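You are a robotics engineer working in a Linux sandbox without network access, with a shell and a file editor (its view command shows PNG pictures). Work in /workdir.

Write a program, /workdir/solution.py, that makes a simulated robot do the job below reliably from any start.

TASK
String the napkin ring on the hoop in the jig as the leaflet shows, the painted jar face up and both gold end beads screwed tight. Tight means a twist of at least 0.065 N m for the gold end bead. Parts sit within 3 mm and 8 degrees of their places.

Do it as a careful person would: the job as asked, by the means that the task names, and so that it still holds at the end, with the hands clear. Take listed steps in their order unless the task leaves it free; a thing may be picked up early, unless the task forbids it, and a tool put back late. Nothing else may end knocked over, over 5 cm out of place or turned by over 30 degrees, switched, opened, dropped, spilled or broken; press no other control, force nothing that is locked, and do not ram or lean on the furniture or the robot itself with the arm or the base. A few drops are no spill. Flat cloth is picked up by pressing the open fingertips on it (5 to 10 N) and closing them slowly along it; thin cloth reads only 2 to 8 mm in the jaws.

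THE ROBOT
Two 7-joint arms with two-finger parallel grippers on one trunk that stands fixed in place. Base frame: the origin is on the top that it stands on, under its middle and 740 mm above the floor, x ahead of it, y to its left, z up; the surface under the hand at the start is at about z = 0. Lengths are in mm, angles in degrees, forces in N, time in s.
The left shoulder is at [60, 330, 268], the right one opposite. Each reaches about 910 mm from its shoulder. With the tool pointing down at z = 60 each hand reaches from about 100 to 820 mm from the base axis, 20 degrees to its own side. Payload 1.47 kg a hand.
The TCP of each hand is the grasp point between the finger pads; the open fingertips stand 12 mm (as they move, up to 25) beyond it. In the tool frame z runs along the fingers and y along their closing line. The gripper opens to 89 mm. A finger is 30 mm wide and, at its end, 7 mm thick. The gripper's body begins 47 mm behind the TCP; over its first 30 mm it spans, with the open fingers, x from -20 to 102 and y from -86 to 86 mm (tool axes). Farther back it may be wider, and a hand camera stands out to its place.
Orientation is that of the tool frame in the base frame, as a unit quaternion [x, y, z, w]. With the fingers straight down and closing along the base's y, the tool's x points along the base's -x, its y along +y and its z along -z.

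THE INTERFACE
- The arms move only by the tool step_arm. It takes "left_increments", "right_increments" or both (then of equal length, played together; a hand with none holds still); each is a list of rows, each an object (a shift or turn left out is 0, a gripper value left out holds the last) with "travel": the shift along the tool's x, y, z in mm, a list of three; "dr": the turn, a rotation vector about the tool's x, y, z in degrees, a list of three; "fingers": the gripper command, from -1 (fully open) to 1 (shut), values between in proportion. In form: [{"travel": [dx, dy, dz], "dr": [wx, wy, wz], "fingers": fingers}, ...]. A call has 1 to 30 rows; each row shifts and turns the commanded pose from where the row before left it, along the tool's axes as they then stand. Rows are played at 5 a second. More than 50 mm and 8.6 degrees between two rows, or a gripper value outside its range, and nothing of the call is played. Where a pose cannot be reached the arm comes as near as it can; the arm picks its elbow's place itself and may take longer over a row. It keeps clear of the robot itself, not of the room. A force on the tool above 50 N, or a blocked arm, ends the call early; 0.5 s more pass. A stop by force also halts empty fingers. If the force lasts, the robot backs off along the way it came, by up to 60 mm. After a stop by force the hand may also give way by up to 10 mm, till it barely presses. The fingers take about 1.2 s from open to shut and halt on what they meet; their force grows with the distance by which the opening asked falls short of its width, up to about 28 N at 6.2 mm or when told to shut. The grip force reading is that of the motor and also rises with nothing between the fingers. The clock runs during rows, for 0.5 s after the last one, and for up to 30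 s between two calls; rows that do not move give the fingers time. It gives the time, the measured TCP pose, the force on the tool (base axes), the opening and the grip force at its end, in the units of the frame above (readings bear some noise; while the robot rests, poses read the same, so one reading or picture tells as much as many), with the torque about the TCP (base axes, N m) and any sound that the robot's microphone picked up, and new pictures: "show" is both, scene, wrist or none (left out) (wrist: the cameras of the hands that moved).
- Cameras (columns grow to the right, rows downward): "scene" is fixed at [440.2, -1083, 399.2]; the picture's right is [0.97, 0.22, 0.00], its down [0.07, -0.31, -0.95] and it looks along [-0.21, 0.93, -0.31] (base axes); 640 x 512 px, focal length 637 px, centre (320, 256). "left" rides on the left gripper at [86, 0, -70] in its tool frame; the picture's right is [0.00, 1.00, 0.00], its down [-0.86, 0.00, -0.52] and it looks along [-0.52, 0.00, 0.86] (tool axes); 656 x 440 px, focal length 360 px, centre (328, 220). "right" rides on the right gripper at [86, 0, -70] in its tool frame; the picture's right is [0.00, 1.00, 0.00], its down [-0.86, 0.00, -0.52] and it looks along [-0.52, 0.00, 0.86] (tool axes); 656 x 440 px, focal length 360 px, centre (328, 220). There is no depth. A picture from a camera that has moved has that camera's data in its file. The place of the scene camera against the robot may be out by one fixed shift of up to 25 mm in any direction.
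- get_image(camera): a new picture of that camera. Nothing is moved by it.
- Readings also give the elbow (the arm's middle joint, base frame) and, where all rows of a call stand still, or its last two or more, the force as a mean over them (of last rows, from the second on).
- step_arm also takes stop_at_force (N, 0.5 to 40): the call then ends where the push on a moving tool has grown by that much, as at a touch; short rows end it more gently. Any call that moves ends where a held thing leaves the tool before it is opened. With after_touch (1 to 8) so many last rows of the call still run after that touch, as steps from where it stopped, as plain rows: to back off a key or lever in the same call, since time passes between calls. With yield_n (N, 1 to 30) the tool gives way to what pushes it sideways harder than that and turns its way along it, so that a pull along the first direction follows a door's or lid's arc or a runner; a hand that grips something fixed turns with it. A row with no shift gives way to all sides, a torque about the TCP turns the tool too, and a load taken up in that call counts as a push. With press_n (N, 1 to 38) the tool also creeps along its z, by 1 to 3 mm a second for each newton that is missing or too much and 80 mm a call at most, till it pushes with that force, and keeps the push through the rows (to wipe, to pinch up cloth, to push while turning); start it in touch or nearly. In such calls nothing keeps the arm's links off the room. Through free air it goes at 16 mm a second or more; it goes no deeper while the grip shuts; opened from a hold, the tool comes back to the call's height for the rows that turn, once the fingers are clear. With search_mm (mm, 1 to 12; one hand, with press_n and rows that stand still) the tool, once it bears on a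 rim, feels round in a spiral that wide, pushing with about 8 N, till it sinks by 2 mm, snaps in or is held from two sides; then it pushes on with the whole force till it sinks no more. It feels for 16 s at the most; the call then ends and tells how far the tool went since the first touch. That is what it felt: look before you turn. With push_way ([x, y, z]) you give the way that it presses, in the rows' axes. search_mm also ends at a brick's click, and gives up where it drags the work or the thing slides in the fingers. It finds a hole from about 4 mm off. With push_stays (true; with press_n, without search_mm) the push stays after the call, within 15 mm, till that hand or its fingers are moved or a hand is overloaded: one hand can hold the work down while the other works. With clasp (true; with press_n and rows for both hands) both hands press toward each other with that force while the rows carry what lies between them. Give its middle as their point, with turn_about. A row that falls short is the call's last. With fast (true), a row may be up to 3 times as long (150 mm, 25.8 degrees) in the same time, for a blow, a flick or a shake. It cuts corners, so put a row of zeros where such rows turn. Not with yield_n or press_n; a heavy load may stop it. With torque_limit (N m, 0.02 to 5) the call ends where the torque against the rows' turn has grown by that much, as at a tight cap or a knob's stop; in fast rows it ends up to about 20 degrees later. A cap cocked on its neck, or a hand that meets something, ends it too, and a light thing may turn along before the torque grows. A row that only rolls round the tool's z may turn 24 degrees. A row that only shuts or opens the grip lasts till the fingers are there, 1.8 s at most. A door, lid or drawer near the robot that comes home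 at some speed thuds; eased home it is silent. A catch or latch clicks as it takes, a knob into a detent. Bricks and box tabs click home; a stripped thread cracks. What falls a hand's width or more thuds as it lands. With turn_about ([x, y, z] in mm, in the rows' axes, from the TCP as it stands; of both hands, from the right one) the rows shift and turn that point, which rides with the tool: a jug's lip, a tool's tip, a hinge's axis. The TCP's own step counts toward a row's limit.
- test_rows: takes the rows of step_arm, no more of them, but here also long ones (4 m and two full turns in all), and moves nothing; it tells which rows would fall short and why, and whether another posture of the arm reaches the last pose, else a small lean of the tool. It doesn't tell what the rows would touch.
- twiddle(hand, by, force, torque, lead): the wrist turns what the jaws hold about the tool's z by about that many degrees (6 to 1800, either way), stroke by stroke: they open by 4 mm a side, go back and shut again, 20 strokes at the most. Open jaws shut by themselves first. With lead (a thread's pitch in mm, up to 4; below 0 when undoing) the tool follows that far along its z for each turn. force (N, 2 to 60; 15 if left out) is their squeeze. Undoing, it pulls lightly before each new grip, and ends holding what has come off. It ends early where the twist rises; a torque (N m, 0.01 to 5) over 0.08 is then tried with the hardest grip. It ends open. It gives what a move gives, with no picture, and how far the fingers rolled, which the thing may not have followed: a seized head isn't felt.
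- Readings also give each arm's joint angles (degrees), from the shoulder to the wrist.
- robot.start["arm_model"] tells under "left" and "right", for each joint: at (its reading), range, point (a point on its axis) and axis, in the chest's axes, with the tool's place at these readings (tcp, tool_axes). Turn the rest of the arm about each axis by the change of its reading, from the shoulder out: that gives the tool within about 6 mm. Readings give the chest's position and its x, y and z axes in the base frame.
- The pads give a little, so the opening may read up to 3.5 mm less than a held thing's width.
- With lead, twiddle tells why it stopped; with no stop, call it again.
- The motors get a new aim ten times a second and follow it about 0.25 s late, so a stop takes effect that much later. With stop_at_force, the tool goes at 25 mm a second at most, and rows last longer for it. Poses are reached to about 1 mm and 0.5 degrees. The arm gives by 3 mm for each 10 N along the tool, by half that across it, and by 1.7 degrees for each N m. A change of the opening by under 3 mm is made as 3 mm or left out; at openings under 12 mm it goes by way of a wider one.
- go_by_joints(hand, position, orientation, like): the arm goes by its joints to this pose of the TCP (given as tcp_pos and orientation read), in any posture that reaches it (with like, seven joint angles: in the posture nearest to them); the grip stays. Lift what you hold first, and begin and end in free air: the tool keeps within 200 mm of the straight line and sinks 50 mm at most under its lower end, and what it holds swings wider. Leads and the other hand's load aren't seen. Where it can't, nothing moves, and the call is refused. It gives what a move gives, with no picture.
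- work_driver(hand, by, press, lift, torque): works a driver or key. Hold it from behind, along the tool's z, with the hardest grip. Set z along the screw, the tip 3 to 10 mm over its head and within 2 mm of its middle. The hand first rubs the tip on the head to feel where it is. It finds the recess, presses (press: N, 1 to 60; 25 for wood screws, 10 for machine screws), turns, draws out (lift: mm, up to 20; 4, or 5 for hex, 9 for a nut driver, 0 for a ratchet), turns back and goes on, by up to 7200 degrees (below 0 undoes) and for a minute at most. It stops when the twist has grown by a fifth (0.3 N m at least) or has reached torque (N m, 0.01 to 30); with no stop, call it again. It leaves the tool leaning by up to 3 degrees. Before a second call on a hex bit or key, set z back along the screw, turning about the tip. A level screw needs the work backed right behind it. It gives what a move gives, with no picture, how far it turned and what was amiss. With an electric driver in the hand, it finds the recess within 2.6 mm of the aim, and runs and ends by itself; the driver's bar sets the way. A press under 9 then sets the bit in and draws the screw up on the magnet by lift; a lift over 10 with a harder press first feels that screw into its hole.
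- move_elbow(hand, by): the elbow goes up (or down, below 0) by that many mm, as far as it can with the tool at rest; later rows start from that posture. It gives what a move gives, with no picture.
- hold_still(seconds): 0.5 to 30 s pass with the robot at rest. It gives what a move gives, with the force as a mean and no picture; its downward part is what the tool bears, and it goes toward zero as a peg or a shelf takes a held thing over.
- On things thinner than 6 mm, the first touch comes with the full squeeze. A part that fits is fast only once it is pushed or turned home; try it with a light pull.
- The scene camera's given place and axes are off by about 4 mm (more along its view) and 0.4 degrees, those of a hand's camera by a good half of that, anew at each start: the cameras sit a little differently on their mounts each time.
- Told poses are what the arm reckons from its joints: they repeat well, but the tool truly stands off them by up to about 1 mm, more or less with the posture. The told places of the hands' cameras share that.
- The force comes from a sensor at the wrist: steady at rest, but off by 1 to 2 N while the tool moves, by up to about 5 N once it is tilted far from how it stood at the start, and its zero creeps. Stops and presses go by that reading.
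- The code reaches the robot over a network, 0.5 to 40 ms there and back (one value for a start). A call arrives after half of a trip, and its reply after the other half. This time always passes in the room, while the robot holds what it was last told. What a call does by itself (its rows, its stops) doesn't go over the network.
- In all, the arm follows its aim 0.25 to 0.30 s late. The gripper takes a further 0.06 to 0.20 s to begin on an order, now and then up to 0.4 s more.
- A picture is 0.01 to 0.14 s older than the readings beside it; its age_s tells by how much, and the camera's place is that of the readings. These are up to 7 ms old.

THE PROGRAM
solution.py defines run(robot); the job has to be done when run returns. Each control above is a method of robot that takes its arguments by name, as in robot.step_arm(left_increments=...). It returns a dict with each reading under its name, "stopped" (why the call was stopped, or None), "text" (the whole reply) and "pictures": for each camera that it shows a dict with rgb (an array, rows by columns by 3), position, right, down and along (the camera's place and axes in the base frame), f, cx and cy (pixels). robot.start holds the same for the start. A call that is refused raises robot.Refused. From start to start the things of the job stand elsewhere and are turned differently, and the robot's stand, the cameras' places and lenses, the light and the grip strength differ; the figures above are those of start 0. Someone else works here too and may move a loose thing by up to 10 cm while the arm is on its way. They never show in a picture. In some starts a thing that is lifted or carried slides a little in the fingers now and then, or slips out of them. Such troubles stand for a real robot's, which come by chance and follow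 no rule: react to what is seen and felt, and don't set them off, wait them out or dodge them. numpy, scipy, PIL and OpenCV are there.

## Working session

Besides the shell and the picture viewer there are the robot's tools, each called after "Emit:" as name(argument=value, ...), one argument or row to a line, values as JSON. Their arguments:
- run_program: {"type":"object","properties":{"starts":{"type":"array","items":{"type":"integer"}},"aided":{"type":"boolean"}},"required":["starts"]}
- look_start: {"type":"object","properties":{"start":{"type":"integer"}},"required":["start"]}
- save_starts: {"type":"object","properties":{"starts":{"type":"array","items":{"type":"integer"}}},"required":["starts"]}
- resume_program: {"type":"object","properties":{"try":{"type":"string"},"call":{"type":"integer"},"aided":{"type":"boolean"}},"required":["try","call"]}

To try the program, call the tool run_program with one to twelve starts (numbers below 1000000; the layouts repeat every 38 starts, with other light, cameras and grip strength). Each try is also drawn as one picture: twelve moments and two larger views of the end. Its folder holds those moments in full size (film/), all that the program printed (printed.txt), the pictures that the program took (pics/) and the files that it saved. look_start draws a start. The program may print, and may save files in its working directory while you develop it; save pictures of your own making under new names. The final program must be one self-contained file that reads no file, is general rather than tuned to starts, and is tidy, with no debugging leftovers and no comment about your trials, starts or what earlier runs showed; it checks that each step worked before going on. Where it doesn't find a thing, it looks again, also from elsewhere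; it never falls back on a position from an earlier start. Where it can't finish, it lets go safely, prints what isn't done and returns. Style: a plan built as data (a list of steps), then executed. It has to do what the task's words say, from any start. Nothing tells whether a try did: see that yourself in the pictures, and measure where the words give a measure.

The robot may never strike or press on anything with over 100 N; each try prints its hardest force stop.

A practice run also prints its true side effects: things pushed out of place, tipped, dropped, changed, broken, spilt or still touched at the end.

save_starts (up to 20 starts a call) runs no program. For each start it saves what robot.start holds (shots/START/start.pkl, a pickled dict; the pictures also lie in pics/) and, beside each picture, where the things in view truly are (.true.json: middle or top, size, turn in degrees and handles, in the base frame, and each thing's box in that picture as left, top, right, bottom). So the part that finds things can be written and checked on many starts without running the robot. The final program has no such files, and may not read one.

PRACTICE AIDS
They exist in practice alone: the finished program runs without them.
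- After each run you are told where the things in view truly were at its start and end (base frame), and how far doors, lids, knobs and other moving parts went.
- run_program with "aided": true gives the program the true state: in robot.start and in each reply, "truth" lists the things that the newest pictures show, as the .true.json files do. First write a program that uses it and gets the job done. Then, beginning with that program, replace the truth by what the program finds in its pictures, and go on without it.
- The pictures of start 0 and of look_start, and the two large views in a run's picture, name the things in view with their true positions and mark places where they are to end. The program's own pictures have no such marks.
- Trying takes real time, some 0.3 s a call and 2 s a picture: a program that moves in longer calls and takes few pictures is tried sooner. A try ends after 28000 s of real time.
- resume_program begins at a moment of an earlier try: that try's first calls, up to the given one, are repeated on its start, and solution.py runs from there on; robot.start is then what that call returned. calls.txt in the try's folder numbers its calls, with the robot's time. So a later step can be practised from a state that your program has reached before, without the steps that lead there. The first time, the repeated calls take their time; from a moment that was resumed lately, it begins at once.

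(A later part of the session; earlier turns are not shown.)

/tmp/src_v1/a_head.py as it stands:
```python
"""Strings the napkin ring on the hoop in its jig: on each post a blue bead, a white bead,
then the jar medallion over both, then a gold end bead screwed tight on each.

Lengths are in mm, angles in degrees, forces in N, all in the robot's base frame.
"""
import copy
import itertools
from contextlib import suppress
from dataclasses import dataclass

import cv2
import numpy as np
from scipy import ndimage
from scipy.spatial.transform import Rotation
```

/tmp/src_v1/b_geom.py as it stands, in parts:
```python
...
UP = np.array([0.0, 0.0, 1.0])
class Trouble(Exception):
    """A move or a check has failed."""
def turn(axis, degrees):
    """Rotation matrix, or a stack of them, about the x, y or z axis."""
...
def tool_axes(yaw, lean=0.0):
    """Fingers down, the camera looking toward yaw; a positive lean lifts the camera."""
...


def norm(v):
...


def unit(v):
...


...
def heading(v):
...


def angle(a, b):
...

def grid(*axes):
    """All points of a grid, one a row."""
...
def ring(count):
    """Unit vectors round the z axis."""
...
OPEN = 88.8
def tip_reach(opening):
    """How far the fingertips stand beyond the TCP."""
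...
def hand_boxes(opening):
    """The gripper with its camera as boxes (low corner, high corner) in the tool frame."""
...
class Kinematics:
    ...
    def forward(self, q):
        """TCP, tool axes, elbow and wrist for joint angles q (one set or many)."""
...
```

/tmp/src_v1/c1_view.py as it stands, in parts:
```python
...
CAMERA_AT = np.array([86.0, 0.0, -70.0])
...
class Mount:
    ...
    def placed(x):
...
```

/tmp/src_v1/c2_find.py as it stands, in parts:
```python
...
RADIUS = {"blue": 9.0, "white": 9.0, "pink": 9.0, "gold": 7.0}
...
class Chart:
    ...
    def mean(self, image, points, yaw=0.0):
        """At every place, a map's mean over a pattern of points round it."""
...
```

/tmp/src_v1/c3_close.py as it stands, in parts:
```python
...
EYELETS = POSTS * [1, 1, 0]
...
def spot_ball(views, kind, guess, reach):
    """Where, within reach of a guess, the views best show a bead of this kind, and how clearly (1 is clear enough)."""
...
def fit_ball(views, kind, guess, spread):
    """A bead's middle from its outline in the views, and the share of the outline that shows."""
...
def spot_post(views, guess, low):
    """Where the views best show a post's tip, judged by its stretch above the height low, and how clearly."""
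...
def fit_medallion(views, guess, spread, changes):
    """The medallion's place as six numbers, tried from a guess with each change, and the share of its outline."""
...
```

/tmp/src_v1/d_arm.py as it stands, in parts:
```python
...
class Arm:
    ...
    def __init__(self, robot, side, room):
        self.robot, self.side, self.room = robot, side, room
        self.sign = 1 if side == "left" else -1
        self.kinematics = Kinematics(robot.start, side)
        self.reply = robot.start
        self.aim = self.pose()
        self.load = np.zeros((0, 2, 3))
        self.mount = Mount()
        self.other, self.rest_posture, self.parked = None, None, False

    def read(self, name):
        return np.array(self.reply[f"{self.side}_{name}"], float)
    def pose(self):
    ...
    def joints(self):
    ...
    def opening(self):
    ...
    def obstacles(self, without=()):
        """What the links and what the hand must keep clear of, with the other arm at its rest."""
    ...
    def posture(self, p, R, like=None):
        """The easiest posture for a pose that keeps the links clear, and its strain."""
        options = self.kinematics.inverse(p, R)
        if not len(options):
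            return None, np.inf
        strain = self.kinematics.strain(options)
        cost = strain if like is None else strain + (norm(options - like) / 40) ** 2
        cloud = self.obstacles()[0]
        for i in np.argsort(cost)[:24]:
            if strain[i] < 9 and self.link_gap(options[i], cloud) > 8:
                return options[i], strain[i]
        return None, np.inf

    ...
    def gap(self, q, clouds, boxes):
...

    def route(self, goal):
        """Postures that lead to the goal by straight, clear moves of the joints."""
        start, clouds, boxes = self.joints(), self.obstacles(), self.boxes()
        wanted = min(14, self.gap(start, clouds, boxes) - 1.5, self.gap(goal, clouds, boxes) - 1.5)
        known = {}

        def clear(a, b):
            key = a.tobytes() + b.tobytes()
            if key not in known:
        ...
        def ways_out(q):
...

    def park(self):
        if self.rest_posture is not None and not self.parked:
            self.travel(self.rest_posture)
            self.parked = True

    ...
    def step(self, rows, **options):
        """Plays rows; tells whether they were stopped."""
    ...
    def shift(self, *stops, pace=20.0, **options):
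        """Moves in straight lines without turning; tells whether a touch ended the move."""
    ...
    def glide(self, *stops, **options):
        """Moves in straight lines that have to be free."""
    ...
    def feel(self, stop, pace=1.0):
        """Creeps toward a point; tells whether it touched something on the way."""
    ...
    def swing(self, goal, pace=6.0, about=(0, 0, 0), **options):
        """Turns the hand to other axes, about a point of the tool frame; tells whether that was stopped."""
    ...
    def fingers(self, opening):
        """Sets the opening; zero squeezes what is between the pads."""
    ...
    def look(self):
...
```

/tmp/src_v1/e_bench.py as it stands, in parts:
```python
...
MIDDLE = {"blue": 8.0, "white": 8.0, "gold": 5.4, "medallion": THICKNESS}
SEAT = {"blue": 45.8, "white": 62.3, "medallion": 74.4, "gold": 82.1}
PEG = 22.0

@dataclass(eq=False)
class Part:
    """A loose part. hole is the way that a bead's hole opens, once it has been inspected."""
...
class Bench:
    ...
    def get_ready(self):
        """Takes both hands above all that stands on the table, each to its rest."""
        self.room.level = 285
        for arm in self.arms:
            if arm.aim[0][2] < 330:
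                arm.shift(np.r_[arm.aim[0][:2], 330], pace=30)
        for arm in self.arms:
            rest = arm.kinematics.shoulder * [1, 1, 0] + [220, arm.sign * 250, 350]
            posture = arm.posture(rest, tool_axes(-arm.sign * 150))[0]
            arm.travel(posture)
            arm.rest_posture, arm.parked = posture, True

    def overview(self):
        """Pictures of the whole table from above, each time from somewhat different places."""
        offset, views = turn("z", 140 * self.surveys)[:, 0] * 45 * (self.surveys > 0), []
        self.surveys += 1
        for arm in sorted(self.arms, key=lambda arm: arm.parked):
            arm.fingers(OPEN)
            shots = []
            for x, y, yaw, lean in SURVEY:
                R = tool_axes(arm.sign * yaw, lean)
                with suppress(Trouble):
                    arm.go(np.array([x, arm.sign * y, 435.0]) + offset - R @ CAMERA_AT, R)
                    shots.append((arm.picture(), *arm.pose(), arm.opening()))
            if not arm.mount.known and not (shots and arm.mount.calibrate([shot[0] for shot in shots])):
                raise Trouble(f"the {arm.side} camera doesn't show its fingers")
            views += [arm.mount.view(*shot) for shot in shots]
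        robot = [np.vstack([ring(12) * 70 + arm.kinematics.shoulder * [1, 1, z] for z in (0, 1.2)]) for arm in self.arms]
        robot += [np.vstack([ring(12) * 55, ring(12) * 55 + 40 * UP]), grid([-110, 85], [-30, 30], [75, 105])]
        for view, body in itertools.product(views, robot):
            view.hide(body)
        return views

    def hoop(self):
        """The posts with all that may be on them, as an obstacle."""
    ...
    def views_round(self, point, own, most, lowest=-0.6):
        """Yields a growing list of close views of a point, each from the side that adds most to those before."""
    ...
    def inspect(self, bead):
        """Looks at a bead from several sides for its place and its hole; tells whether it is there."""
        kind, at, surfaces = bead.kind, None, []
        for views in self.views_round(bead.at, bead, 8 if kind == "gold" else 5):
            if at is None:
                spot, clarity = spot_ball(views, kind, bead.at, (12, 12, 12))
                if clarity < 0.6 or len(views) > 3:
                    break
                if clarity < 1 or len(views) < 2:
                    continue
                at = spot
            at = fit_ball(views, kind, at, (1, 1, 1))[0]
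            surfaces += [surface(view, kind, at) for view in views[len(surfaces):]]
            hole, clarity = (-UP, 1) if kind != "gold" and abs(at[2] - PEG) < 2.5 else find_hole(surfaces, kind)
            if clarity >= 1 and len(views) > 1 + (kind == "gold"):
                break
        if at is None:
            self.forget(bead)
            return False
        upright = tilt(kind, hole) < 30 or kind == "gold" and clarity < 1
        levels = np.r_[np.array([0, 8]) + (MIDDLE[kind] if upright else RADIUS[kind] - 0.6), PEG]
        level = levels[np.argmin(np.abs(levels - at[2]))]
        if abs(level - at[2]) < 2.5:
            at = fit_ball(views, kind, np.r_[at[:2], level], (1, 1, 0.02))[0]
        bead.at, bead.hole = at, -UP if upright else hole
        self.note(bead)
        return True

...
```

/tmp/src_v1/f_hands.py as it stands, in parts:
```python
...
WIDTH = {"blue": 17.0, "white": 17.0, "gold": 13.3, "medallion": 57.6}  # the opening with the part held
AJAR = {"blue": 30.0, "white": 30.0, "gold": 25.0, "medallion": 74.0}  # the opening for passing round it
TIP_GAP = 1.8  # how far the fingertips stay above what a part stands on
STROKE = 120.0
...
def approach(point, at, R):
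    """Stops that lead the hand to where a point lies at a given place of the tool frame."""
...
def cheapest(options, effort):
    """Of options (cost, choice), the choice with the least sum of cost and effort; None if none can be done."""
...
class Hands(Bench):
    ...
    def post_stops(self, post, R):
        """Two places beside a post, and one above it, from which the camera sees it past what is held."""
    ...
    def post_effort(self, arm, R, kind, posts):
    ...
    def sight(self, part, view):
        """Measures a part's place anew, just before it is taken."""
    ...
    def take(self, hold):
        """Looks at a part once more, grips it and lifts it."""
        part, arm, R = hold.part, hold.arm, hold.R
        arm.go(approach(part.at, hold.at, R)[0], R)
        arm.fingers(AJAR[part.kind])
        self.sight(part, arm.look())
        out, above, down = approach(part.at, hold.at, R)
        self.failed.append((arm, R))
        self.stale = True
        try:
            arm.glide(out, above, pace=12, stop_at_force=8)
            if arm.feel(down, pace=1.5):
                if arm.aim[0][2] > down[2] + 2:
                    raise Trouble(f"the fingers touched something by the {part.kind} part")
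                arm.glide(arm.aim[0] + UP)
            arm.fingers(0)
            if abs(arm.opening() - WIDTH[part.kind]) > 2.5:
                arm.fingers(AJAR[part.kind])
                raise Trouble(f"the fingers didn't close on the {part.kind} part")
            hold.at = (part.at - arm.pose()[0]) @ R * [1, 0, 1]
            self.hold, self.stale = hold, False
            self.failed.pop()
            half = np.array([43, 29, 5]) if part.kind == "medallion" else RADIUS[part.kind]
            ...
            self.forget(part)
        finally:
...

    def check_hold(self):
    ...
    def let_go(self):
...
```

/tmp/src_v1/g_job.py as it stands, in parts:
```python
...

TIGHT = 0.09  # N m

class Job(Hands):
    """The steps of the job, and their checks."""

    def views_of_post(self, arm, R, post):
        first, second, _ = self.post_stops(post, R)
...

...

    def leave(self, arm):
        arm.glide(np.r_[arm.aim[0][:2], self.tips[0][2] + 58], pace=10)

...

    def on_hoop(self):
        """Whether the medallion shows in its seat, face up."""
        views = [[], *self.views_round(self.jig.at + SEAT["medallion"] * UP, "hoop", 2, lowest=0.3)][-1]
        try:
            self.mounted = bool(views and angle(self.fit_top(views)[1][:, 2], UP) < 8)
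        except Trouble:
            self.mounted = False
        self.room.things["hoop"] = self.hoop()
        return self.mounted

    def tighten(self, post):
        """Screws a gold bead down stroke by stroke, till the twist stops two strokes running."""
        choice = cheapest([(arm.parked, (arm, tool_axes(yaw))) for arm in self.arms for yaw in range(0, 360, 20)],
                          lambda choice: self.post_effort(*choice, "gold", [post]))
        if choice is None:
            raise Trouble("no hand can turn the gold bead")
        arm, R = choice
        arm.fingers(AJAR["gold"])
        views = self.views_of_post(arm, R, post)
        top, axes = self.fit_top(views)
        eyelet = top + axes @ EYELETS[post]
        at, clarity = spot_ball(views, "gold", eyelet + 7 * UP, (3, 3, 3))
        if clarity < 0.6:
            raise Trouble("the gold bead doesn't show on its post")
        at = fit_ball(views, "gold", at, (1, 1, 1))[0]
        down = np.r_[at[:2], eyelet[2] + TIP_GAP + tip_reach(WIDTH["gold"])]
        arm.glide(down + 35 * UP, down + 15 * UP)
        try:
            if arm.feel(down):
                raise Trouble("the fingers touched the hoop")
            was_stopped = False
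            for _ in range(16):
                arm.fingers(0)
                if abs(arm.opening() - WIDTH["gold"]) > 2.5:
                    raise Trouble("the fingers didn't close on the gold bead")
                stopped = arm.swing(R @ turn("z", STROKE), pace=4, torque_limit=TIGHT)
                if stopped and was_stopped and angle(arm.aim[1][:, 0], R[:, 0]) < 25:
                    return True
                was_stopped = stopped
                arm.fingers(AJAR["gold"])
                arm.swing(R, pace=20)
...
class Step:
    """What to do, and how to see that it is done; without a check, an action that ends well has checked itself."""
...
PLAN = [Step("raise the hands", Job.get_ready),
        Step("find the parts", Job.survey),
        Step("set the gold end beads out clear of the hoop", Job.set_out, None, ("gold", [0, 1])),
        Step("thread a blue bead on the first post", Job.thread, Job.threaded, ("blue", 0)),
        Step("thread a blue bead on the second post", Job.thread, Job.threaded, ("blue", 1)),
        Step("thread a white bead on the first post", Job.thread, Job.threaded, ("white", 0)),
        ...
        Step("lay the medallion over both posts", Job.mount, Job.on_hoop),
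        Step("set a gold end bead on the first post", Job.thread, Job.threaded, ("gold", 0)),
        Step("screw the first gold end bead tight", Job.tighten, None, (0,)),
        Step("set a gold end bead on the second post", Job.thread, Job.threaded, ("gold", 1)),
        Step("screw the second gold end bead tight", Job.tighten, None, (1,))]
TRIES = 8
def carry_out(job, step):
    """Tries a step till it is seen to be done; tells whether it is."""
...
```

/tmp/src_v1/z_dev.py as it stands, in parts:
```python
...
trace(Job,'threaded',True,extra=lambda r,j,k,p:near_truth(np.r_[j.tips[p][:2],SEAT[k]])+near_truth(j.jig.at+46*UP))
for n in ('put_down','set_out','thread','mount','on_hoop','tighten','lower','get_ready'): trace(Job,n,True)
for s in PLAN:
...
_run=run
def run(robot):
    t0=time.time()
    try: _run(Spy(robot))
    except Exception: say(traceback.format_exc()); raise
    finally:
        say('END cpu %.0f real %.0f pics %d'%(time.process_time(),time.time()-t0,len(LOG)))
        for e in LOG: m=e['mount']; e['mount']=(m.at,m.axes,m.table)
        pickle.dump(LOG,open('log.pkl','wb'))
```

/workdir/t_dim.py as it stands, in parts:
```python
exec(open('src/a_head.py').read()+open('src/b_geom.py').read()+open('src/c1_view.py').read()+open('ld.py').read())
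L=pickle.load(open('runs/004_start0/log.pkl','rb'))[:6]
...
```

View /workdir/v/a.png

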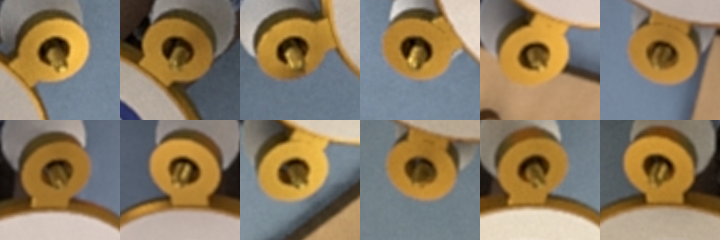

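```bash
cd /workdir; python3 - <<'EOF'
import re
def sub(f,a,b,cnt=1):
    s=open(f).read(); assert s.count(a)>=1,(f,a); assert cnt!=1 or s.count(a)==1,(f,a,s.count(a)); open(f,'w').write(s.replace(a,b))
def between(f,a,b,new):
    s=open(f).read(); i=s.index(a); j=s.index(b,i) if b else len(s); open(f,'w').write(s[:i]+new+s[j:])
D='src/d_arm.py'
sub(D,"""        self.other, self.rest_posture, self.parked = None, None, False
""","""        self.other, self.rest_posture, self.parked = None, None, False
        self.barred = []
""")
sub(D,"""        if not len(options):
            return None, np.inf
""","""        if not len(options) or any(norm(p - at) < 25 and angle(R[:, 0], way) < 20 for at, way in self.barred):
            return None, np.inf
""")
between(D,"    def route(self, goal):","    def park(self):",'''    def ways_out(self, q):
        """Postures that draw the hand back or lift it from where it is in a posture, the nearest first."""
        p, R, _, _ = self.kinematics.forward(q)
        inward = unit((self.kinematics.shoulder - p) * [1, 1, 0])
        stops = [p - 70 * R[:, 2]] + [p + (z - p[2]) * UP + pull * inward
                                      for z, pull in ((160, 0), (250, 0), (250, 100), (360, 0), (360, 100)) if z > p[2]]
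        return [via for via in (self.posture(stop, R, like=q)[0] for stop in stops) if via is not None]

    def route(self, goal):
        """Postures that lead to the goal by straight, clear moves of the joints."""
        start, clouds, boxes = self.joints(), self.obstacles(), self.boxes()
        if self.gap(goal, clouds, boxes) < 1:
            raise Trouble("there is no room for the hand")
        at_ends = min(self.gap(q, clouds, boxes) for q in (start, goal)) - 1.5

        @functools.cache
        def clear(a, b, margin):
            count = int(np.abs(np.subtract(b, a)) @ [11, 11, 6, 9, 4, 5, 2] / 12) + 2
            steps = np.linspace(a, b, count)[np.argsort(np.arange(count) * 0.618 % 1)]
            return all(self.gap(q, clouds, boxes) >= min(margin, at_ends) for q in steps)

        if clear(tuple(start), tuple(goal), 14):
            return [goal]
        rests = [self.rest_posture] * (self.rest_posture is not None)
        vias = itertools.product([None] + self.ways_out(start), [None] + rests, [None] + self.ways_out(goal))
        paths = [[q for q in (start, *via, goal) if q is not None] for via in vias]
        paths.sort(key=lambda path: np.abs(np.diff(path, axis=0)).sum() + 10 * len(path))
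        for margin, path in itertools.product((14, 6), paths):
            if all(clear(tuple(a), tuple(b), margin) for a, b in zip(path, path[1:])):
                return path[1:]
        raise Trouble("there is no clear way for the arm")

    def spread(self, opening):
        """Sets the opening of the empty hand, first drawing it back to where the fingers have room for that."""
        boxes = np.vstack([hand_boxes(width) for width in np.linspace(opening, self.opening(), 5)])
        clouds, here = self.obstacles(), self.joints()
        if abs(opening - self.opening()) > 2 and self.gap(here, clouds, boxes) < 5:
            self.travel(next((q for q in self.ways_out(here) if self.gap(q, clouds, boxes) > 5), self.rest_posture))
        self.fingers(opening)

    def travel(self, goal, opening=None):
        """Goes to a posture through free air. A pose on the way that the robot refuses isn't tried again."""
        if goal is not self.rest_posture:
            self.other.park()
        if opening:
            self.spread(opening)
        path = self.route(goal)
        self.parked = False
        for q in path:
            p, R, _, _ = self.kinematics.forward(q)
            try:
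                self.reply = self.robot.go_by_joints(hand=self.side, position=p.tolist(), like=q.tolist(),
                                                     orientation=Rotation.from_matrix(R).as_quat().tolist())
            except self.robot.Refused as refusal:
                self.barred.append((p, R[:, 0]))
                if q is goal or q is self.rest_posture:
                    raise Trouble(f"the arm can't go there ({refusal})") from refusal
                self.travel(goal)
                return
            arrived = not self.reply["stopped"] and norm(self.pose()[0] - p) < 4
            self.aim = (p, R) if arrived else self.pose()
            if not arrived:
                raise Trouble(f"the arm was held up ({self.reply['stopped']})")

    def go(self, p, R, opening=None):
        q, _ = self.posture(p, R)
        if q is None:
            raise Trouble("the pose is out of reach")
        self.travel(q, opening)

''')
sub('src/a_head.py',"import itertools\n","import functools\nimport itertools\n")
E='src/e_bench.py'
sub(E,'"medallion": 74.4','"medallion": 74.8')
sub(E,"""            arm.fingers(OPEN)
            shots = []""","""            shots = []""")
sub(E,"+ offset - R @ CAMERA_AT, R)","+ offset - R @ CAMERA_AT, R, OPEN)")
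sub(E,"""                        arm.travel(posture)
                        arm.fingers(OPEN)
""","""                        arm.travel(posture, OPEN)
""")
sub(E,"if clarity < 1 or len(views) < 2:","if clarity < 1 or len(views) < 2 or spot[2] < RADIUS[kind] - 2.5:")
F='src/f_hands.py'
sub(F,"""        arm.go(approach(part.at, hold.at, R)[0], R)
        arm.fingers(AJAR[part.kind])
        self.sight(part, arm.look())
        out, above, down = approach(part.at, hold.at, R)
        self.failed.append((arm, R))
""","""        self.failed.append((arm, R))
        arm.go(approach(part.at, hold.at, R)[0], R, AJAR[part.kind])
        self.sight(part, arm.look())
        out, above, down = approach(part.at, hold.at, R)
""")
G='src/g_job.py'
sub(G,"TIGHT = 0.09  # N m","TIGHT = 0.1  # N m\nNUDGES = np.vstack([[0, 0, 0], 1.3 * ring(4)[[0, 2, 1, 3]]])")
between(G,"    def views_of_post(","    def leave(",'''    def views_of_post(self, arm, R, post, opening=None):
        first, second, _ = self.post_stops(post, R)
        if norm(arm.aim[0] - first) > 150 or angle(arm.aim[1][:, 0], R[:, 0]) > 1 or arm.aim[0][2] < first[2] - 1:
            arm.go(first, R, opening)
        elif opening:
            arm.fingers(opening)
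        views = []
        for stop in (first, second):
            arm.glide(stop, pace=30)
            views.append(arm.look())
        return views

    def fit_top(self, views, spread):
        """The place of the medallion on the hoop as six numbers, and the share of its outline that shows."""
        guess = np.r_[self.tips.mean(0)[:2], SEAT["medallion"], 0, 0, heading(self.tips[1] - self.tips[0])]
        return fit_medallion(views, guess, spread, grid([-2, 2], [-2, 2], [0], [0], [0], [0]))

    def find_post(self, arm, R, kind, post):
        """Measures where a post's tip stands, with the hand that is to bring a part to it."""
        views = self.views_of_post(arm, R, post)
        if kind == "gold":
            # The tip hardly shows in its eyelet, which has play round it: the eyelet counts half.
            x, share = self.fit_top(views, (2, 2, 0.1, 1, 0.3, 1))
            if share < 0.4:
                raise Trouble("the medallion doesn't show in its place")
            at, axes = placed(x)
            self.tips[post, :2] = (self.tips[post] + at + axes @ EYELETS[post])[:2] / 2
        else:
            tip, score = spot_post(views, self.tips[post], 72 if kind == "medallion" else 64)
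            if score < 0.2:
                raise Trouble("the post doesn't show")
            self.tips[post] = tip
        return self.tips[post].copy()

    def lower(self, point, at):
        """Lowers what is held down the post, or both posts, at a point. Where it lands on a tip, it tries beside."""
        arm, kind = self.hold.arm, self.hold.part.kind
        R = arm.aim[1]
        for nudge in NUDGES:
            on_tip = point + MIDDLE[kind] * UP - R @ (at + nudge)
            seat = np.r_[on_tip[:2], SEAT[kind] - R[2] @ at]
            arm.glide(on_tip + 10 * UP, on_tip + 4 * UP, pace=10)
            touched = arm.feel(seat - 4 * UP, pace=0.8)
            self.check_hold()
            if touched and arm.pose()[0][2] < (seat[2] + on_tip[2]) / 2:
                return
            arm.glide(on_tip + 10 * UP, pace=4)
        raise Trouble(f"the {kind} part doesn't go down the post")

''')
between(G,"    def on_hoop(self):","@dataclass\nclass Step",'''    def on_hoop(self):
        """Whether the medallion shows in its seat, face up."""
        views = [[], *self.views_round(self.jig.at + SEAT["medallion"] * UP, "hoop", 2, lowest=0.3)][-1]
        if not views:
            raise Trouble("the hoop can't be looked at")
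        x, share = self.fit_top(views, (2, 2, 2, 4, 2, 2))
        self.mounted = bool(share > 0.52 and abs(x[2] - SEAT["medallion"]) < 3.5 and norm(x[3:5]) < 8)
        self.room.things["hoop"] = self.hoop()
        return self.mounted

    @contextmanager
    def at_cap(self, post):
        """Lowers open fingers round the place of a post's gold bead, and afterwards opens and lifts them."""
        choice = cheapest([(arm.parked, (arm, tool_axes(yaw))) for arm in self.arms for yaw in range(0, 360, 20)],
                          lambda choice: self.post_effort(*choice, "gold", [post]))
        if choice is None:
            raise Trouble("no hand can turn the gold bead")
        arm, R = choice
        views = self.views_of_post(arm, R, post, AJAR["gold"])
        seat = np.r_[self.tips[post][:2], SEAT["gold"]]
        at = fit_ball(views, "gold", spot_ball(views, "gold", seat, (2, 2, 1))[0], (1, 1, 0.3))[0]
        down = np.r_[(at + seat)[:2] / 2, SEAT["medallion"] + TIP_GAP + tip_reach(WIDTH["gold"])]
        arm.glide(down + 35 * UP, down + 15 * UP)
        try:
            if arm.feel(down):
                if arm.aim[0][2] > down[2] + 2:
                    raise Trouble("the fingers touched the hoop")
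                arm.glide(arm.aim[0] + 1.5 * UP)
            yield arm
        finally:
            arm.fingers(AJAR["gold"])
            self.leave(arm)

    def capped(self, kind, post):
        """Whether the fingers feel a gold bead on a post."""
        with self.at_cap(post) as arm:
            arm.fingers(WIDTH[kind] - 6)
            return abs(arm.opening() - WIDTH[kind]) < 2.5

    def tighten(self, post):
        """Screws a gold bead down stroke by stroke, till the twist stops two strokes running."""
        with self.at_cap(post) as arm:
            R, was_stopped = arm.aim[1], False
            for _ in range(16):
                arm.fingers(0)
                if abs(arm.opening() - WIDTH["gold"]) > 2.5:
                    raise Trouble("the fingers didn't close on the gold bead")
                stopped = arm.swing(R @ turn("z", STROKE), pace=4, torque_limit=TIGHT)
                if stopped and was_stopped and angle(arm.aim[1][:, 0], R[:, 0]) < 25:
                    return
                was_stopped = stopped
                arm.fingers(AJAR["gold"])
                arm.swing(R, pace=20)
        raise Trouble("the gold bead doesn't get tight")

    def stand_back(self):
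        """Lifts the working hand clear, and sees from there that the ring still stands in the jig."""
        arm = min(self.arms, key=lambda arm: arm.parked)
        arm.glide(np.r_[self.tips.mean(0)[:2], 190], pace=30)
        arm.fingers(OPEN)
        x, share = self.fit_top([arm.look()], (2, 2, 0.1, 1, 0.3, 1))
        if share < 0.4 or norm((x[:3] - self.jig.at)[:2]) > 6:
            raise Trouble("the ring doesn't show in the jig")

    def give_up(self):
        """Sets down what is still held, right where the hand is, and draws the hands back."""
        if self.hold:
            arm = self.hold.arm
            high = arm.aim[0]
            arm.feel(high * [1, 1, 0], pace=1.5)
            self.let_go()
            arm.shift(high)
        for arm in self.arms:
            with suppress(Trouble):
                arm.park()


''')
sub(G,'Job.thread, Job.threaded, ("gold", 0)','Job.thread, Job.capped, ("gold", 0)')
sub(G,'Job.thread, Job.threaded, ("gold", 1)','Job.thread, Job.capped, ("gold", 1)')
sub(G,'Job.tighten, None, (1,))]','Job.tighten, None, (1,)),\n        Step("draw the hand clear of the finished ring", Job.stand_back)]')
between(G,"def run(robot):",None,'''def run(robot):
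    job = Job(robot)
    left = list(itertools.dropwhile(lambda step: carry_out(job, step), PLAN))
    if left:
        job.give_up()
        print("Not done: " + "; ".join(step.text for step in left) + ".")
    else:
        print("The napkin ring is strung and both end beads are tight.")
''')
sub('src/a_head.py',"import suppress","import contextmanager, suppress")
sub('src/z_dev.py',"'lower','get_ready')","'lower','get_ready','capped','stand_back')")
EOF
./mk.sh z_dev.py; python3 -c "import solution" ; rm -f dev.txt; python3 --version
```

```text
Python 3.13.15
```

Emit:
run_program(
  starts=[41,49,56,42,53,58,68,65],
  aided=true,
)

```text
start 41: the program ran to its end; ended at 345 s after 171 calls; force stops 0; side effects: none; picture: runs/022_start41/film.png
truly, at the start (base frame, mm): white bead middle [727.0, 196.0, 8.0], turned 91.0 degrees; blue bead middle [611.0, 155.0, 16.0], turned -79.0 degrees; blue bead middle [786.0, -25.0, 8.0], turned -137.0 degrees; white bead middle [588.0, 3.0, 8.0], turned 148.0 degrees; jar medallion middle [398.0, 38.0, 22.0], turned -180.0 degrees; gold end bead middle [399.0, 162.0, 6.0], turned 0.0 degrees; gold end bead middle [330.0, 4.0, 6.0], turned 62.0 degrees; napkin ring leaflet middle [518.0, -188.0, 133.0], turned 162.0 degrees; pink bead middle [578.0, 188.0, 22.0], turned -154.0 degrees; medallion board middle [398.0, 65.0, 10.0], turned -180.0 degrees; brass hoop middle [535.0, 80.0, 46.0], turned 180.0 degrees; pink bead middle [645.0, 164.0, 22.0], turned -154.0 degrees; bead board middle [634.0, 187.0, 12.0], turned -154.0 degrees
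truly, at the end (base frame, mm): white bead middle [727.0, 196.0, 8.0], turned 91.0 degrees; blue bead middle [611.0, 155.0, 16.0], turned -79.0 degrees; blue bead middle [786.0, -25.0, 8.0], turned -137.0 degrees; white bead middle [588.0, 3.0, 8.0], turned 148.0 degrees; jar medallion middle [398.0, 39.0, 22.0], turned -180.0 degrees; gold end bead middle [399.0, 162.0, 6.0], turned 0.0 degrees; gold end bead middle [330.0, 4.0, 6.0], turned 62.0 degrees
set the gold end beads out clear of the hoop: the fingers touched something by the gold part
set the gold end beads out clear of the hoop: no hand can get at the gold bead
set the gold end beads out clear of the hoop: no hand can get at the gold bead
set the gold end beads out clear of the hoop: no hand can get at the gold bead
set the gold end beads out clear of the hoop: no hand can get at the gold bead
set the gold end beads out clear of the hoop: no hand can get at the gold bead
set the gold end beads out clear of the hoop: no hand can get at the gold bead
set the gold end beads out clear of the hoop: no hand can get at the gold bead
Not done: set the gold end beads out clear of the hoop; thread a blue bead on the first post; thread a blue bead on the second post; thread a white bead on the first post; thread a white bead on the second post; lay the medallion over both posts; set a gold end bead on the first post; screw the first gold end bead tight; set a gold end bead on the second post; screw the second gold end bead tight; draw the hand clear of the finished ring.

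start 49: the program crashed; ended at 831 s after 402 calls; force stops 0; side effects: none; picture: runs/022_start49/film.png
truly, at the start (base frame, mm): white bead middle [108.0, -164.0, 16.0], turned 59.0 degrees; blue bead middle [32.0, -203.0, 8.0], turned -57.0 degrees; blue bead middle [87.0, 4.0, 8.0], turned -74.0 degrees; white bead middle [194.0, -166.0, 22.0], turned -34.0 degrees; jar medallion middle [405.0, -373.0, 22.0], turned -63.0 degrees; gold end bead middle [249.0, -447.0, 6.0], turned 87.0 degrees; gold end bead middle [284.0, -406.0, 6.0], turned -47.0 degrees; napkin ring leaflet middle [439.0, -65.0, 133.0], turned -28.0 degrees; pink bead middle [152.0, -138.0, 22.0], turned -34.0 degrees; brass hoop middle [237.0, -279.0, 46.0], turned -45.0 degrees; pink bead middle [164.0, -209.0, 22.0], turned -34.0 degrees; bead board middle [138.0, -160.0, 12.0], turned -34.0 degrees
truly, at the end (base frame, mm): white bead middle [108.0, -164.0, 16.0], turned 59.0 degrees; blue bead middle [262.0, -303.0, 46.0], turned 115.0 degrees; blue bead middle [223.0, -68.0, 8.0], turned 40.0 degrees; white bead middle [194.0, -166.0, 22.0], turned -34.0 degrees; jar medallion middle [405.0, -373.0, 22.0], turned -63.0 degrees; gold end bead middle [249.0, -447.0, 6.0], turned 87.0 degrees; gold end bead middle [462.0, -552.0, 6.0], turned 97.0 degrees; bead board middle [138.0, -160.0, 12.0], turned -34.0 degrees; pink bead middle [164.0, -209.0, 22.0], turned -34.0 degrees; pink bead middle [152.0, -138.0, 22.0], turned -34.0 degrees; brass hoop middle [237.0, -279.0, 46.0], turned -45.0 degrees; medallion board middle [380.0, -385.0, 10.0], turned -63.0 degrees
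 found no way there; nothing moved)
thread a blue bead on the second post: the arm can't go there (it found no way there; nothing moved)
thread a blue bead on the second post: no blue part is to be seen
thread a blue bead on the second post: there is no clear way for the arm
Traceback (most recent call last):
  File "solution.py", line 1697, in run
    try: _run(Spy(robot))
         ~~~~^^^^^^^^^^^^
  File "solution.py", line 1608, in run
    left = list(itertools.dropwhile(lambda step: carry_out(job, step), PLAN))
  File "solution.py", line 1608, in <lambda>
    left = list(itertools.dropwhile(lambda step: carry_out(job, step), PLAN))
                                                 ~~~~~~~~~^^^^^^^^^^^
  File "solution.py", line 1592, in carry_out
    step.action(job, *step.arguments)
    ~~~~~~~~~~~^^^^^^^^^^^^^^^^^^^^^^
  File "solution.py", line 1653, in g
    try: r=f(*a,**k)
           ~^^^^^^^^
  File "solution.py", line 1430, in thread
    hold, = self.set_out(kind, [post])
            ~~~~~~~~~~~~^^^^^^^^^^^^^^
  File "solution.py", line 1653, in g
    try: r=f(*a,**k)
           ~^^^^^^^^
  File "solution.py", line 1356, in set_out
    hold = self.bead_hold(self.loose(kind, [hold.part for hold in holds]), arms)
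                          ~~~~~~~~~~^^^^^^^^^^^^^^^^^^^^^^^^^^^^^^^^^^^^^
  File "solution.py", line 1341, in loose
    self.survey()
    ~~~~~~~~~~~^^
  File "solution.py", line 1653, in g
    try: r=f(*a,**k)
           ~^^^^^^^^
  File "solution.py", line 1007, in survey
    self.read_overview(self.overview())
    ~~~~~~~~~~~~~~~~~~^^^^^^^^^^^^^^^^^
  File "solution.py", line 1015, in read_overview
    stand, score = find_stand(views)
                   ~~~~~~~~~~^^^^^^^
  File "solution.py", line 498, in find_stand
    low, high = chart.solid(0), chart.solid(240)
                ~~~~~~~~~~~^^^
  File "solution.py", line 471, in solid
    return (1 - likeness(shown, "table", "floor").max(0)) * ~np.isnan(shown[..., 0]).all(0)
                ~~~~~~~~^^^^^^^^^^^^^^^^^^^^^^^^^
  File "solution.py", line 432, in likeness
    misses = [(tones - np.float32(mean)) ** 2 @ np.float32(np.multiply(spread, slack) ** -2)
               ~~~~~~^~~~~~~~~~~~~~~~~~
ValueError: operands could not be broadcast together with shapes (0,) (3,)

start 56: the program ran to its end; ended at 1899 s after 1025 calls; force stops 1, the hardest at 63 N; side effects: none; picture: runs/022_start56/film.png
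truly, at the start (base frame, mm): white bead middle [116.0, -31.0, 22.0], turned -26.0 degrees; blue bead middle [239.0, -120.0, 8.0], turned 72.0 degrees; blue bead middle [73.0, 27.0, 8.0], turned -135.0 degrees; white bead middle [406.0, -143.0, 8.0], turned 10.0 degrees; jar medallion middle [470.0, -252.0, 22.0], turned -27.0 degrees; gold end bead middle [252.0, -192.0, 6.0], turned 62.0 degrees; gold end bead middle [564.0, -320.0, 6.0], turned -128.0 degrees; napkin ring leaflet middle [575.0, -106.0, 133.0], turned -49.0 degrees; medallion board middle [458.0, -276.0, 10.0], turned -27.0 degrees; brass hoop middle [308.0, -209.0, 46.0], turned -45.0 degrees; pink bead middle [206.0, -75.0, 22.0], turned -26.0 degrees; pink bead middle [184.0, -6.0, 22.0], turned -26.0 degrees; bead board middle [172.0, -29.0, 12.0], turned -26.0 degrees
truly, at the end (base frame, mm): white bead middle [283.0, -183.0, 63.0], turned -130.0 degrees; blue bead middle [284.0, -184.0, 46.0], turned -32.0 degrees; blue bead middle [333.0, -233.0, 46.0], turned 137.0 degrees; white bead middle [332.0, -233.0, 63.0], turned 76.0 degrees; jar medallion middle [317.0, -201.0, 73.0], turned -63.0 degrees; gold end bead middle [283.0, -184.0, 81.0], turned 103.0 degrees; gold end bead middle [333.0, -233.0, 81.0], turned 132.0 degrees; brass hoop middle [308.0, -209.0, 46.0], turned -45.0 degrees; pink bead middle [280.0, -52.0, 22.0], turned -34.0 degrees; medallion board middle [458.0, -276.0, 10.0], turned -27.0 degrees; bead board middle [250.0, -5.0, 12.0], turned -29.0 degrees; pink bead middle [263.0, 18.0, 22.0], turned -27.0 degrees; napkin ring leaflet middle [578.0, -110.0, 133.0], turned -49.0 degrees
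set the gold end beads out clear of the hoop: no gold part is to be seen
thread a blue bead on the first post: there is no clear way for the arm
thread a blue bead on the first post: there is no clear way for the arm
thread a blue bead on the second post: no blue part is to be seen
set a gold end bead on the second post: the medallion doesn't show in its place
set a gold end bead on the second post: the medallion doesn't show in its place
set a gold end bead on the second post: the medallion doesn't show in its place
set a gold end bead on the second post: the medallion doesn't show in its place
set a gold end bead on the second post: the medallion doesn't show in its place
set a gold end bead on the second post: the medallion doesn't show in its place
The napkin ring is strung and both end beads are tight.

start 42: the program ran to its end; ended at 1405 s after 653 calls; force stops 0; side effects: ring white0 on the floor; picture: runs/022_start42/film.png
truly, at the start (base frame, mm): white bead middle [244.0, 303.0, 22.0], turned -76.0 degrees; blue bead middle [256.0, 255.0, 22.0], turned -76.0 degrees; blue bead middle [294.0, 316.0, 22.0], turned -76.0 degrees; white bead middle [345.0, 208.0, 16.0], turned 66.0 degrees; jar medallion middle [135.0, -141.0, 22.0], turned -53.0 degrees; gold end bead middle [188.0, 34.0, 6.0], turned -131.0 degrees; gold end bead middle [321.0, -61.0, 6.0], turned -154.0 degrees; napkin ring leaflet middle [512.0, 69.0, 133.0], turned -88.0 degrees; pink bead middle [307.0, 268.0, 22.0], turned -76.0 degrees; brass hoop middle [220.0, 35.0, 46.0], turned -90.0 degrees; pink bead middle [269.0, 207.0, 22.0], turned -76.0 degrees; bead board middle [281.0, 261.0, 12.0], turned -76.0 degrees
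truly, at the end (base frame, mm): blue bead middle [219.0, 70.0, 46.0], turned 124.0 degrees; blue bead middle [220.0, 1.0, 46.0], turned -160.0 degrees; white bead middle [220.0, 1.0, 63.0], turned 96.0 degrees; jar medallion middle [135.0, -141.0, 22.0], turned -53.0 degrees; gold end bead middle [317.0, -247.0, 6.0], turned 49.0 degrees; gold end bead middle [321.0, -61.0, 6.0], turned -154.0 degrees
thread a white bead on the second post: the white part has slipped in the fingers
thread a white bead on the second post: the white part has slipped in the fingers
thread a white bead on the second post: no white part is to be seen
thread a white bead on the second post: the white part has slipped in the fingers
thread a white bead on the second post: no white part is to be seen
thread a white bead on the second post: there is no clear way for the arm
thread a white bead on the second post: no white part is to be seen
thread a white bead on the second post: the white part has slipped in the fingers
thread a white bead on the second post: no white part is to be seen
thread a white bead on the second post: the white part has slipped in the fingers
thread a white bead on the second post: no white part is to be seen
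thread a white bead on the second post: the white part has slipped in the fingers
thread a white bead on the second post: no white part is to be seen
thread a white bead on the second post: the white part has slipped in the fingers
thread a white bead on the second post: no white part is to be seen
thread a white bead on the second post: the white part has slipped in the fingers
Not done: thread a white bead on the second post; lay the medallion over both posts; set a gold end bead on the first post; screw the first gold end bead tight; set a gold end bead on the second post; screw the second gold end bead tight; draw the hand clear of the finished ring.

start 53: the program ran to its end; ended at 1105 s after 605 calls; force stops 0; side effects: none; picture: runs/022_start53/film.png
truly, at the start (base frame, mm): white bead middle [688.0, 147.0, 8.0], turned 131.0 degrees; blue bead middle [707.0, 72.0, 16.0], turned -4.0 degrees; blue bead middle [817.0, -15.0, 8.0], turned -177.0 degrees; white bead middle [524.0, 18.0, 8.0], turned -18.0 degrees; jar medallion middle [329.0, 143.0, 22.0], turned 173.0 degrees; gold end bead middle [437.0, 82.0, 6.0], turned -113.0 degrees; gold end bead middle [288.0, -39.0, 6.0], turned 163.0 degrees; medallion board middle [332.0, 170.0, 10.0], turned 173.0 degrees; napkin ring leaflet middle [672.0, -151.0, 133.0], turned 180.0 degrees; brass hoop middle [535.0, 80.0, 46.0], turned 180.0 degrees; pink bead middle [646.0, 89.0, 22.0], turned 178.0 degrees
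truly, at the end (base frame, mm): white bead middle [570.0, 80.0, 63.0], turned -119.0 degrees; blue bead middle [501.0, 79.0, 46.0], turned 68.0 degrees; blue bead middle [570.0, 79.0, 46.0], turned 93.0 degrees; white bead middle [501.0, 79.0, 63.0], turned -58.0 degrees; jar medallion middle [536.0, 79.0, 73.0], turned -180.0 degrees; gold end bead middle [570.0, 80.0, 81.0], turned -111.0 degrees; gold end bead middle [500.0, 80.0, 81.0], turned 123.0 degrees; brass hoop middle [535.0, 80.0, 46.0], turned -180.0 degrees; pink bead middle [647.0, 91.0, 22.0], turned 178.0 degrees; pink bead middle [695.0, 37.0, 22.0], turned 178.0 degrees; bead board middle [696.0, 63.0, 12.0], turned 178.0 degrees; napkin ring leaflet middle [672.0, -151.0, 133.0], turned 180.0 degrees; medallion board middle [332.0, 170.0, 10.0], turned 173.0 degrees
set a gold end bead on the second post: the gold part doesn't go down the post
set a gold end bead on the second post: no gold part is to be seen
The napkin ring is strung and both end beads are tight.

start 58: the program ran to its end; ended at 1214 s after 634 calls; force stops 0; side effects: none; picture: runs/022_start58/film.png
truly, at the start (base frame, mm): white bead middle [743.0, 199.0, 22.0], turned -159.0 degrees; blue bead middle [683.0, 202.0, 16.0], turned -30.0 degrees; blue bead middle [811.0, 134.0, 8.0], turned -19.0 degrees; white bead middle [548.0, -11.0, 8.0], turned -130.0 degrees; jar medallion middle [369.0, 135.0, 22.0], turned -177.0 degrees; gold end bead middle [631.0, 24.0, 6.0], turned 65.0 degrees; gold end bead middle [259.0, 154.0, 6.0], turned 89.0 degrees; napkin ring leaflet middle [571.0, -171.0, 133.0], turned -174.0 degrees; brass hoop middle [535.0, 80.0, 46.0], turned 180.0 degrees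; medallion board middle [367.0, 162.0, 10.0], turned -177.0 degrees; pink bead middle [650.0, 163.0, 22.0], turned -159.0 degrees; pink bead middle [715.0, 133.0, 22.0], turned -159.0 degrees; bead board middle [706.0, 157.0, 12.0], turned -159.0 degrees
truly, at the end (base frame, mm): white bead middle [500.0, 79.0, 63.0], turned -34.0 degrees; blue bead middle [501.0, 79.0, 46.0], turned 28.0 degrees; blue bead middle [570.0, 80.0, 46.0], turned -141.0 degrees; white bead middle [570.0, 79.0, 63.0], turned 26.0 degrees; jar medallion middle [536.0, 79.0, 73.0], turned -180.0 degrees; gold end bead middle [500.0, 80.0, 81.0], turned 57.0 degrees; gold end bead middle [570.0, 80.0, 81.0], turned 57.0 degrees; brass hoop middle [535.0, 80.0, 46.0], turned -180.0 degrees; pink bead middle [650.0, 163.0, 22.0], turned -159.0 degrees; pink bead middle [715.0, 133.0, 22.0], turned -159.0 degrees; medallion board middle [367.0, 162.0, 10.0], turned -177.0 degrees; bead board middle [706.0, 157.0, 12.0], turned -159.0 degrees; napkin ring leaflet middle [571.0, -171.0, 133.0], turned -174.0 degrees
thread a blue bead on the second post: the arm can't go there (it found no way there; nothing moved)
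thread a blue bead on the second post: the arm can't go there (it found no way there; nothing moved)
thread a blue bead on the second post: no blue part is to be seen
thread a blue bead on the second post: the blue part has slipped in the fingers
thread a blue bead on the second post: the arm can't go there (it found no way there; nothing moved)
thread a blue bead on the second post: the arm can't go there (it found no way there; nothing moved)
thread a blue bead on the second post: no blue part is to be seen
thread a blue bead on the second post: the blue part has slipped in the fingers
The napkin ring is strung and both end beads are tight.

start 68: the program crashed; ended at 203 s after 104 calls; force stops 0; side effects: none; picture: runs/022_start68/film.png
truly, at the start (base frame, mm): white bead middle [68.0, -199.0, 8.0], turned 159.0 degrees; blue bead middle [162.0, -308.0, 8.0], turned 3.0 degrees; blue bead middle [88.0, -18.0, 8.0], turned -153.0 degrees; white bead middle [377.0, -156.0, 8.0], turned -11.0 degrees; jar medallion middle [401.0, -342.0, 22.0], turned -69.0 degrees; gold end bead middle [481.0, -294.0, 6.0], turned -133.0 degrees; gold end bead middle [486.0, -407.0, 6.0], turned 23.0 degrees; napkin ring leaflet middle [520.0, -99.0, 133.0], turned -46.0 degrees; medallion board middle [375.0, -351.0, 10.0], turned -69.0 degrees; brass hoop middle [272.0, -244.0, 46.0], turned -45.0 degrees; pink bead middle [156.0, -84.0, 22.0], turned -45.0 degrees; pink bead middle [155.0, -156.0, 22.0], turned -45.0 degrees; bead board middle [138.0, -103.0, 12.0], turned -45.0 degrees
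truly, at the end (base frame, mm): white bead middle [68.0, -199.0, 8.0], turned 159.0 degrees; blue bead middle [162.0, -308.0, 8.0], turned 3.0 degrees; white bead middle [377.0, -156.0, 8.0], turned -11.0 degrees; jar medallion middle [401.0, -342.0, 22.0], turned -69.0 degrees; gold end bead middle [481.0, -294.0, 6.0], turned -133.0 degrees; gold end bead middle [486.0, -407.0, 6.0], turned 23.0 degrees; brass hoop middle [272.0, -244.0, 46.0], turned -45.0 degrees; bead board middle [138.0, -103.0, 12.0], turned -45.0 degrees; medallion board middle [375.0, -351.0, 10.0], turned -69.0 degrees; napkin ring leaflet middle [520.0, -99.0, 133.0], turned -46.0 degrees
thread a blue bead on the first post: there is no clear way for the arm
thread a blue bead on the first post: the hand was held up (None)
thread a blue bead on the first post: the hoop can't be looked at
Traceback (most recent call last):
  File "solution.py", line 1697, in run
    try: _run(Spy(robot))
         ~~~~^^^^^^^^^^^^
  File "solution.py", line 1608, in run
    left = list(itertools.dropwhile(lambda step: carry_out(job, step), PLAN))
  File "solution.py", line 1608, in <lambda>
    left = list(itertools.dropwhile(lambda step: carry_out(job, step), PLAN))
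                                                 ~~~~~~~~~^^^^^^^^^^^
  File "solution.py", line 1592, in carry_out
    step.action(job, *step.arguments)
    ~~~~~~~~~~~^^^^^^^^^^^^^^^^^^^^^^
  File "solution.py", line 1653, in g
    try: r=f(*a,**k)
           ~^^^^^^^^
  File "solution.py", line 1430, in thread
    hold, = self.set_out(kind, [post])
            ~~~~~~~~~~~~^^^^^^^^^^^^^^
  File "solution.py", line 1653, in g
    try: r=f(*a,**k)
           ~^^^^^^^^
  File "solution.py", line 1356, in set_out
    hold = self.bead_hold(self.loose(kind, [hold.part for hold in holds]), arms)
                          ~~~~~~~~~~^^^^^^^^^^^^^^^^^^^^^^^^^^^^^^^^^^^^^
  File "solution.py", line 1341, in loose
    self.survey()
    ~~~~~~~~~~~^^
  File "solution.py", line 1653, in g
    try: r=f(*a,**k)
           ~^^^^^^^^
  File "solution.py", line 1007, in survey
    self.read_overview(self.overview())
    ~~~~~~~~~~~~~~~~~~^^^^^^^^^^^^^^^^^
  File "solution.py", line 1015, in read_overview
    stand, score = find_stand(views)
                   ~~~~~~~~~~^^^^^^^
  File "solution.py", line 498, in find_stand
    low, high = chart.solid(0), chart.solid(240)
                ~~~~~~~~~~~^^^
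  File "solution.py", line 471, in solid
    return (1 - likeness(shown, "table", "floor").max(0)) * ~np.isnan(shown[..., 0]).all(0)
                ~~~~~~~~^^^^^^^^^^^^^^^^^^^^^^^^^
  File "solution.py", line 432, in likeness
    misses = [(tones - np.float32(mean)) ** 2 @ np.float32(np.multiply(spread, slack) ** -2)
               ~~~~~~^~~~~~~~~~~~~~~~~~
ValueError: operands could not be broadcast together with shapes (0,) (3,)

start 65: the program ran to its end; ended at 1101 s after 577 calls; force stops 0; side effects: none; picture: runs/022_start65/film.png
truly, at the start (base frame, mm): white bead middle [115.0, 109.0, 22.0], turned -58.0 degrees; blue bead middle [141.0, 67.0, 22.0], turned -58.0 degrees; white bead middle [315.0, -117.0, 8.0], turned -127.0 degrees; jar medallion middle [259.0, -266.0, 22.0], turned -78.0 degrees; gold end bead middle [356.0, -149.0, 6.0], turned 126.0 degrees; gold end bead middle [185.0, -337.0, 14.0], turned 88.0 degrees; napkin ring leaflet middle [516.0, -44.0, 133.0], turned -96.0 degrees; brass hoop middle [220.0, -65.0, 46.0], turned -90.0 degrees; medallion board middle [233.0, -272.0, 10.0], turned -78.0 degrees; pink bead middle [168.0, 24.0, 22.0], turned -58.0 degrees; pink bead middle [185.0, 94.0, 22.0], turned -58.0 degrees; bead board middle [163.0, 80.0, 12.0], turned -58.0 degrees
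truly, at the end (base frame, mm): white bead middle [221.0, -100.0, 63.0], turned 23.0 degrees; blue bead middle [220.0, -30.0, 46.0], turned -126.0 degrees; blue bead middle [221.0, -100.0, 46.0], turned -163.0 degrees; white bead middle [221.0, -30.0, 63.0], turned -24.0 degrees; jar medallion middle [221.0, -65.0, 73.0], turned -89.0 degrees; gold end bead middle [220.0, -100.0, 81.0], turned -172.0 degrees; gold end bead middle [220.0, -30.0, 81.0], turned -160.0 degrees; brass hoop middle [220.0, -65.0, 46.0], turned -90.0 degrees; pink bead middle [168.0, 24.0, 22.0], turned -58.0 degrees; pink bead middle [185.0, 94.0, 22.0], turned -58.0 degrees; bead board middle [163.0, 80.0, 12.0], turned -58.0 degrees; medallion board middle [233.0, -272.0, 10.0], turned -78.0 degrees; napkin ring leaflet middle [516.0, -44.0, 133.0], turned -96.0 degrees
set the gold end beads out clear of the hoop: the arm can't go there (it found no way there; nothing moved)
thread a white bead on the second post: no white part is to be seen
The napkin ring is strung and both end beads are tight.
```

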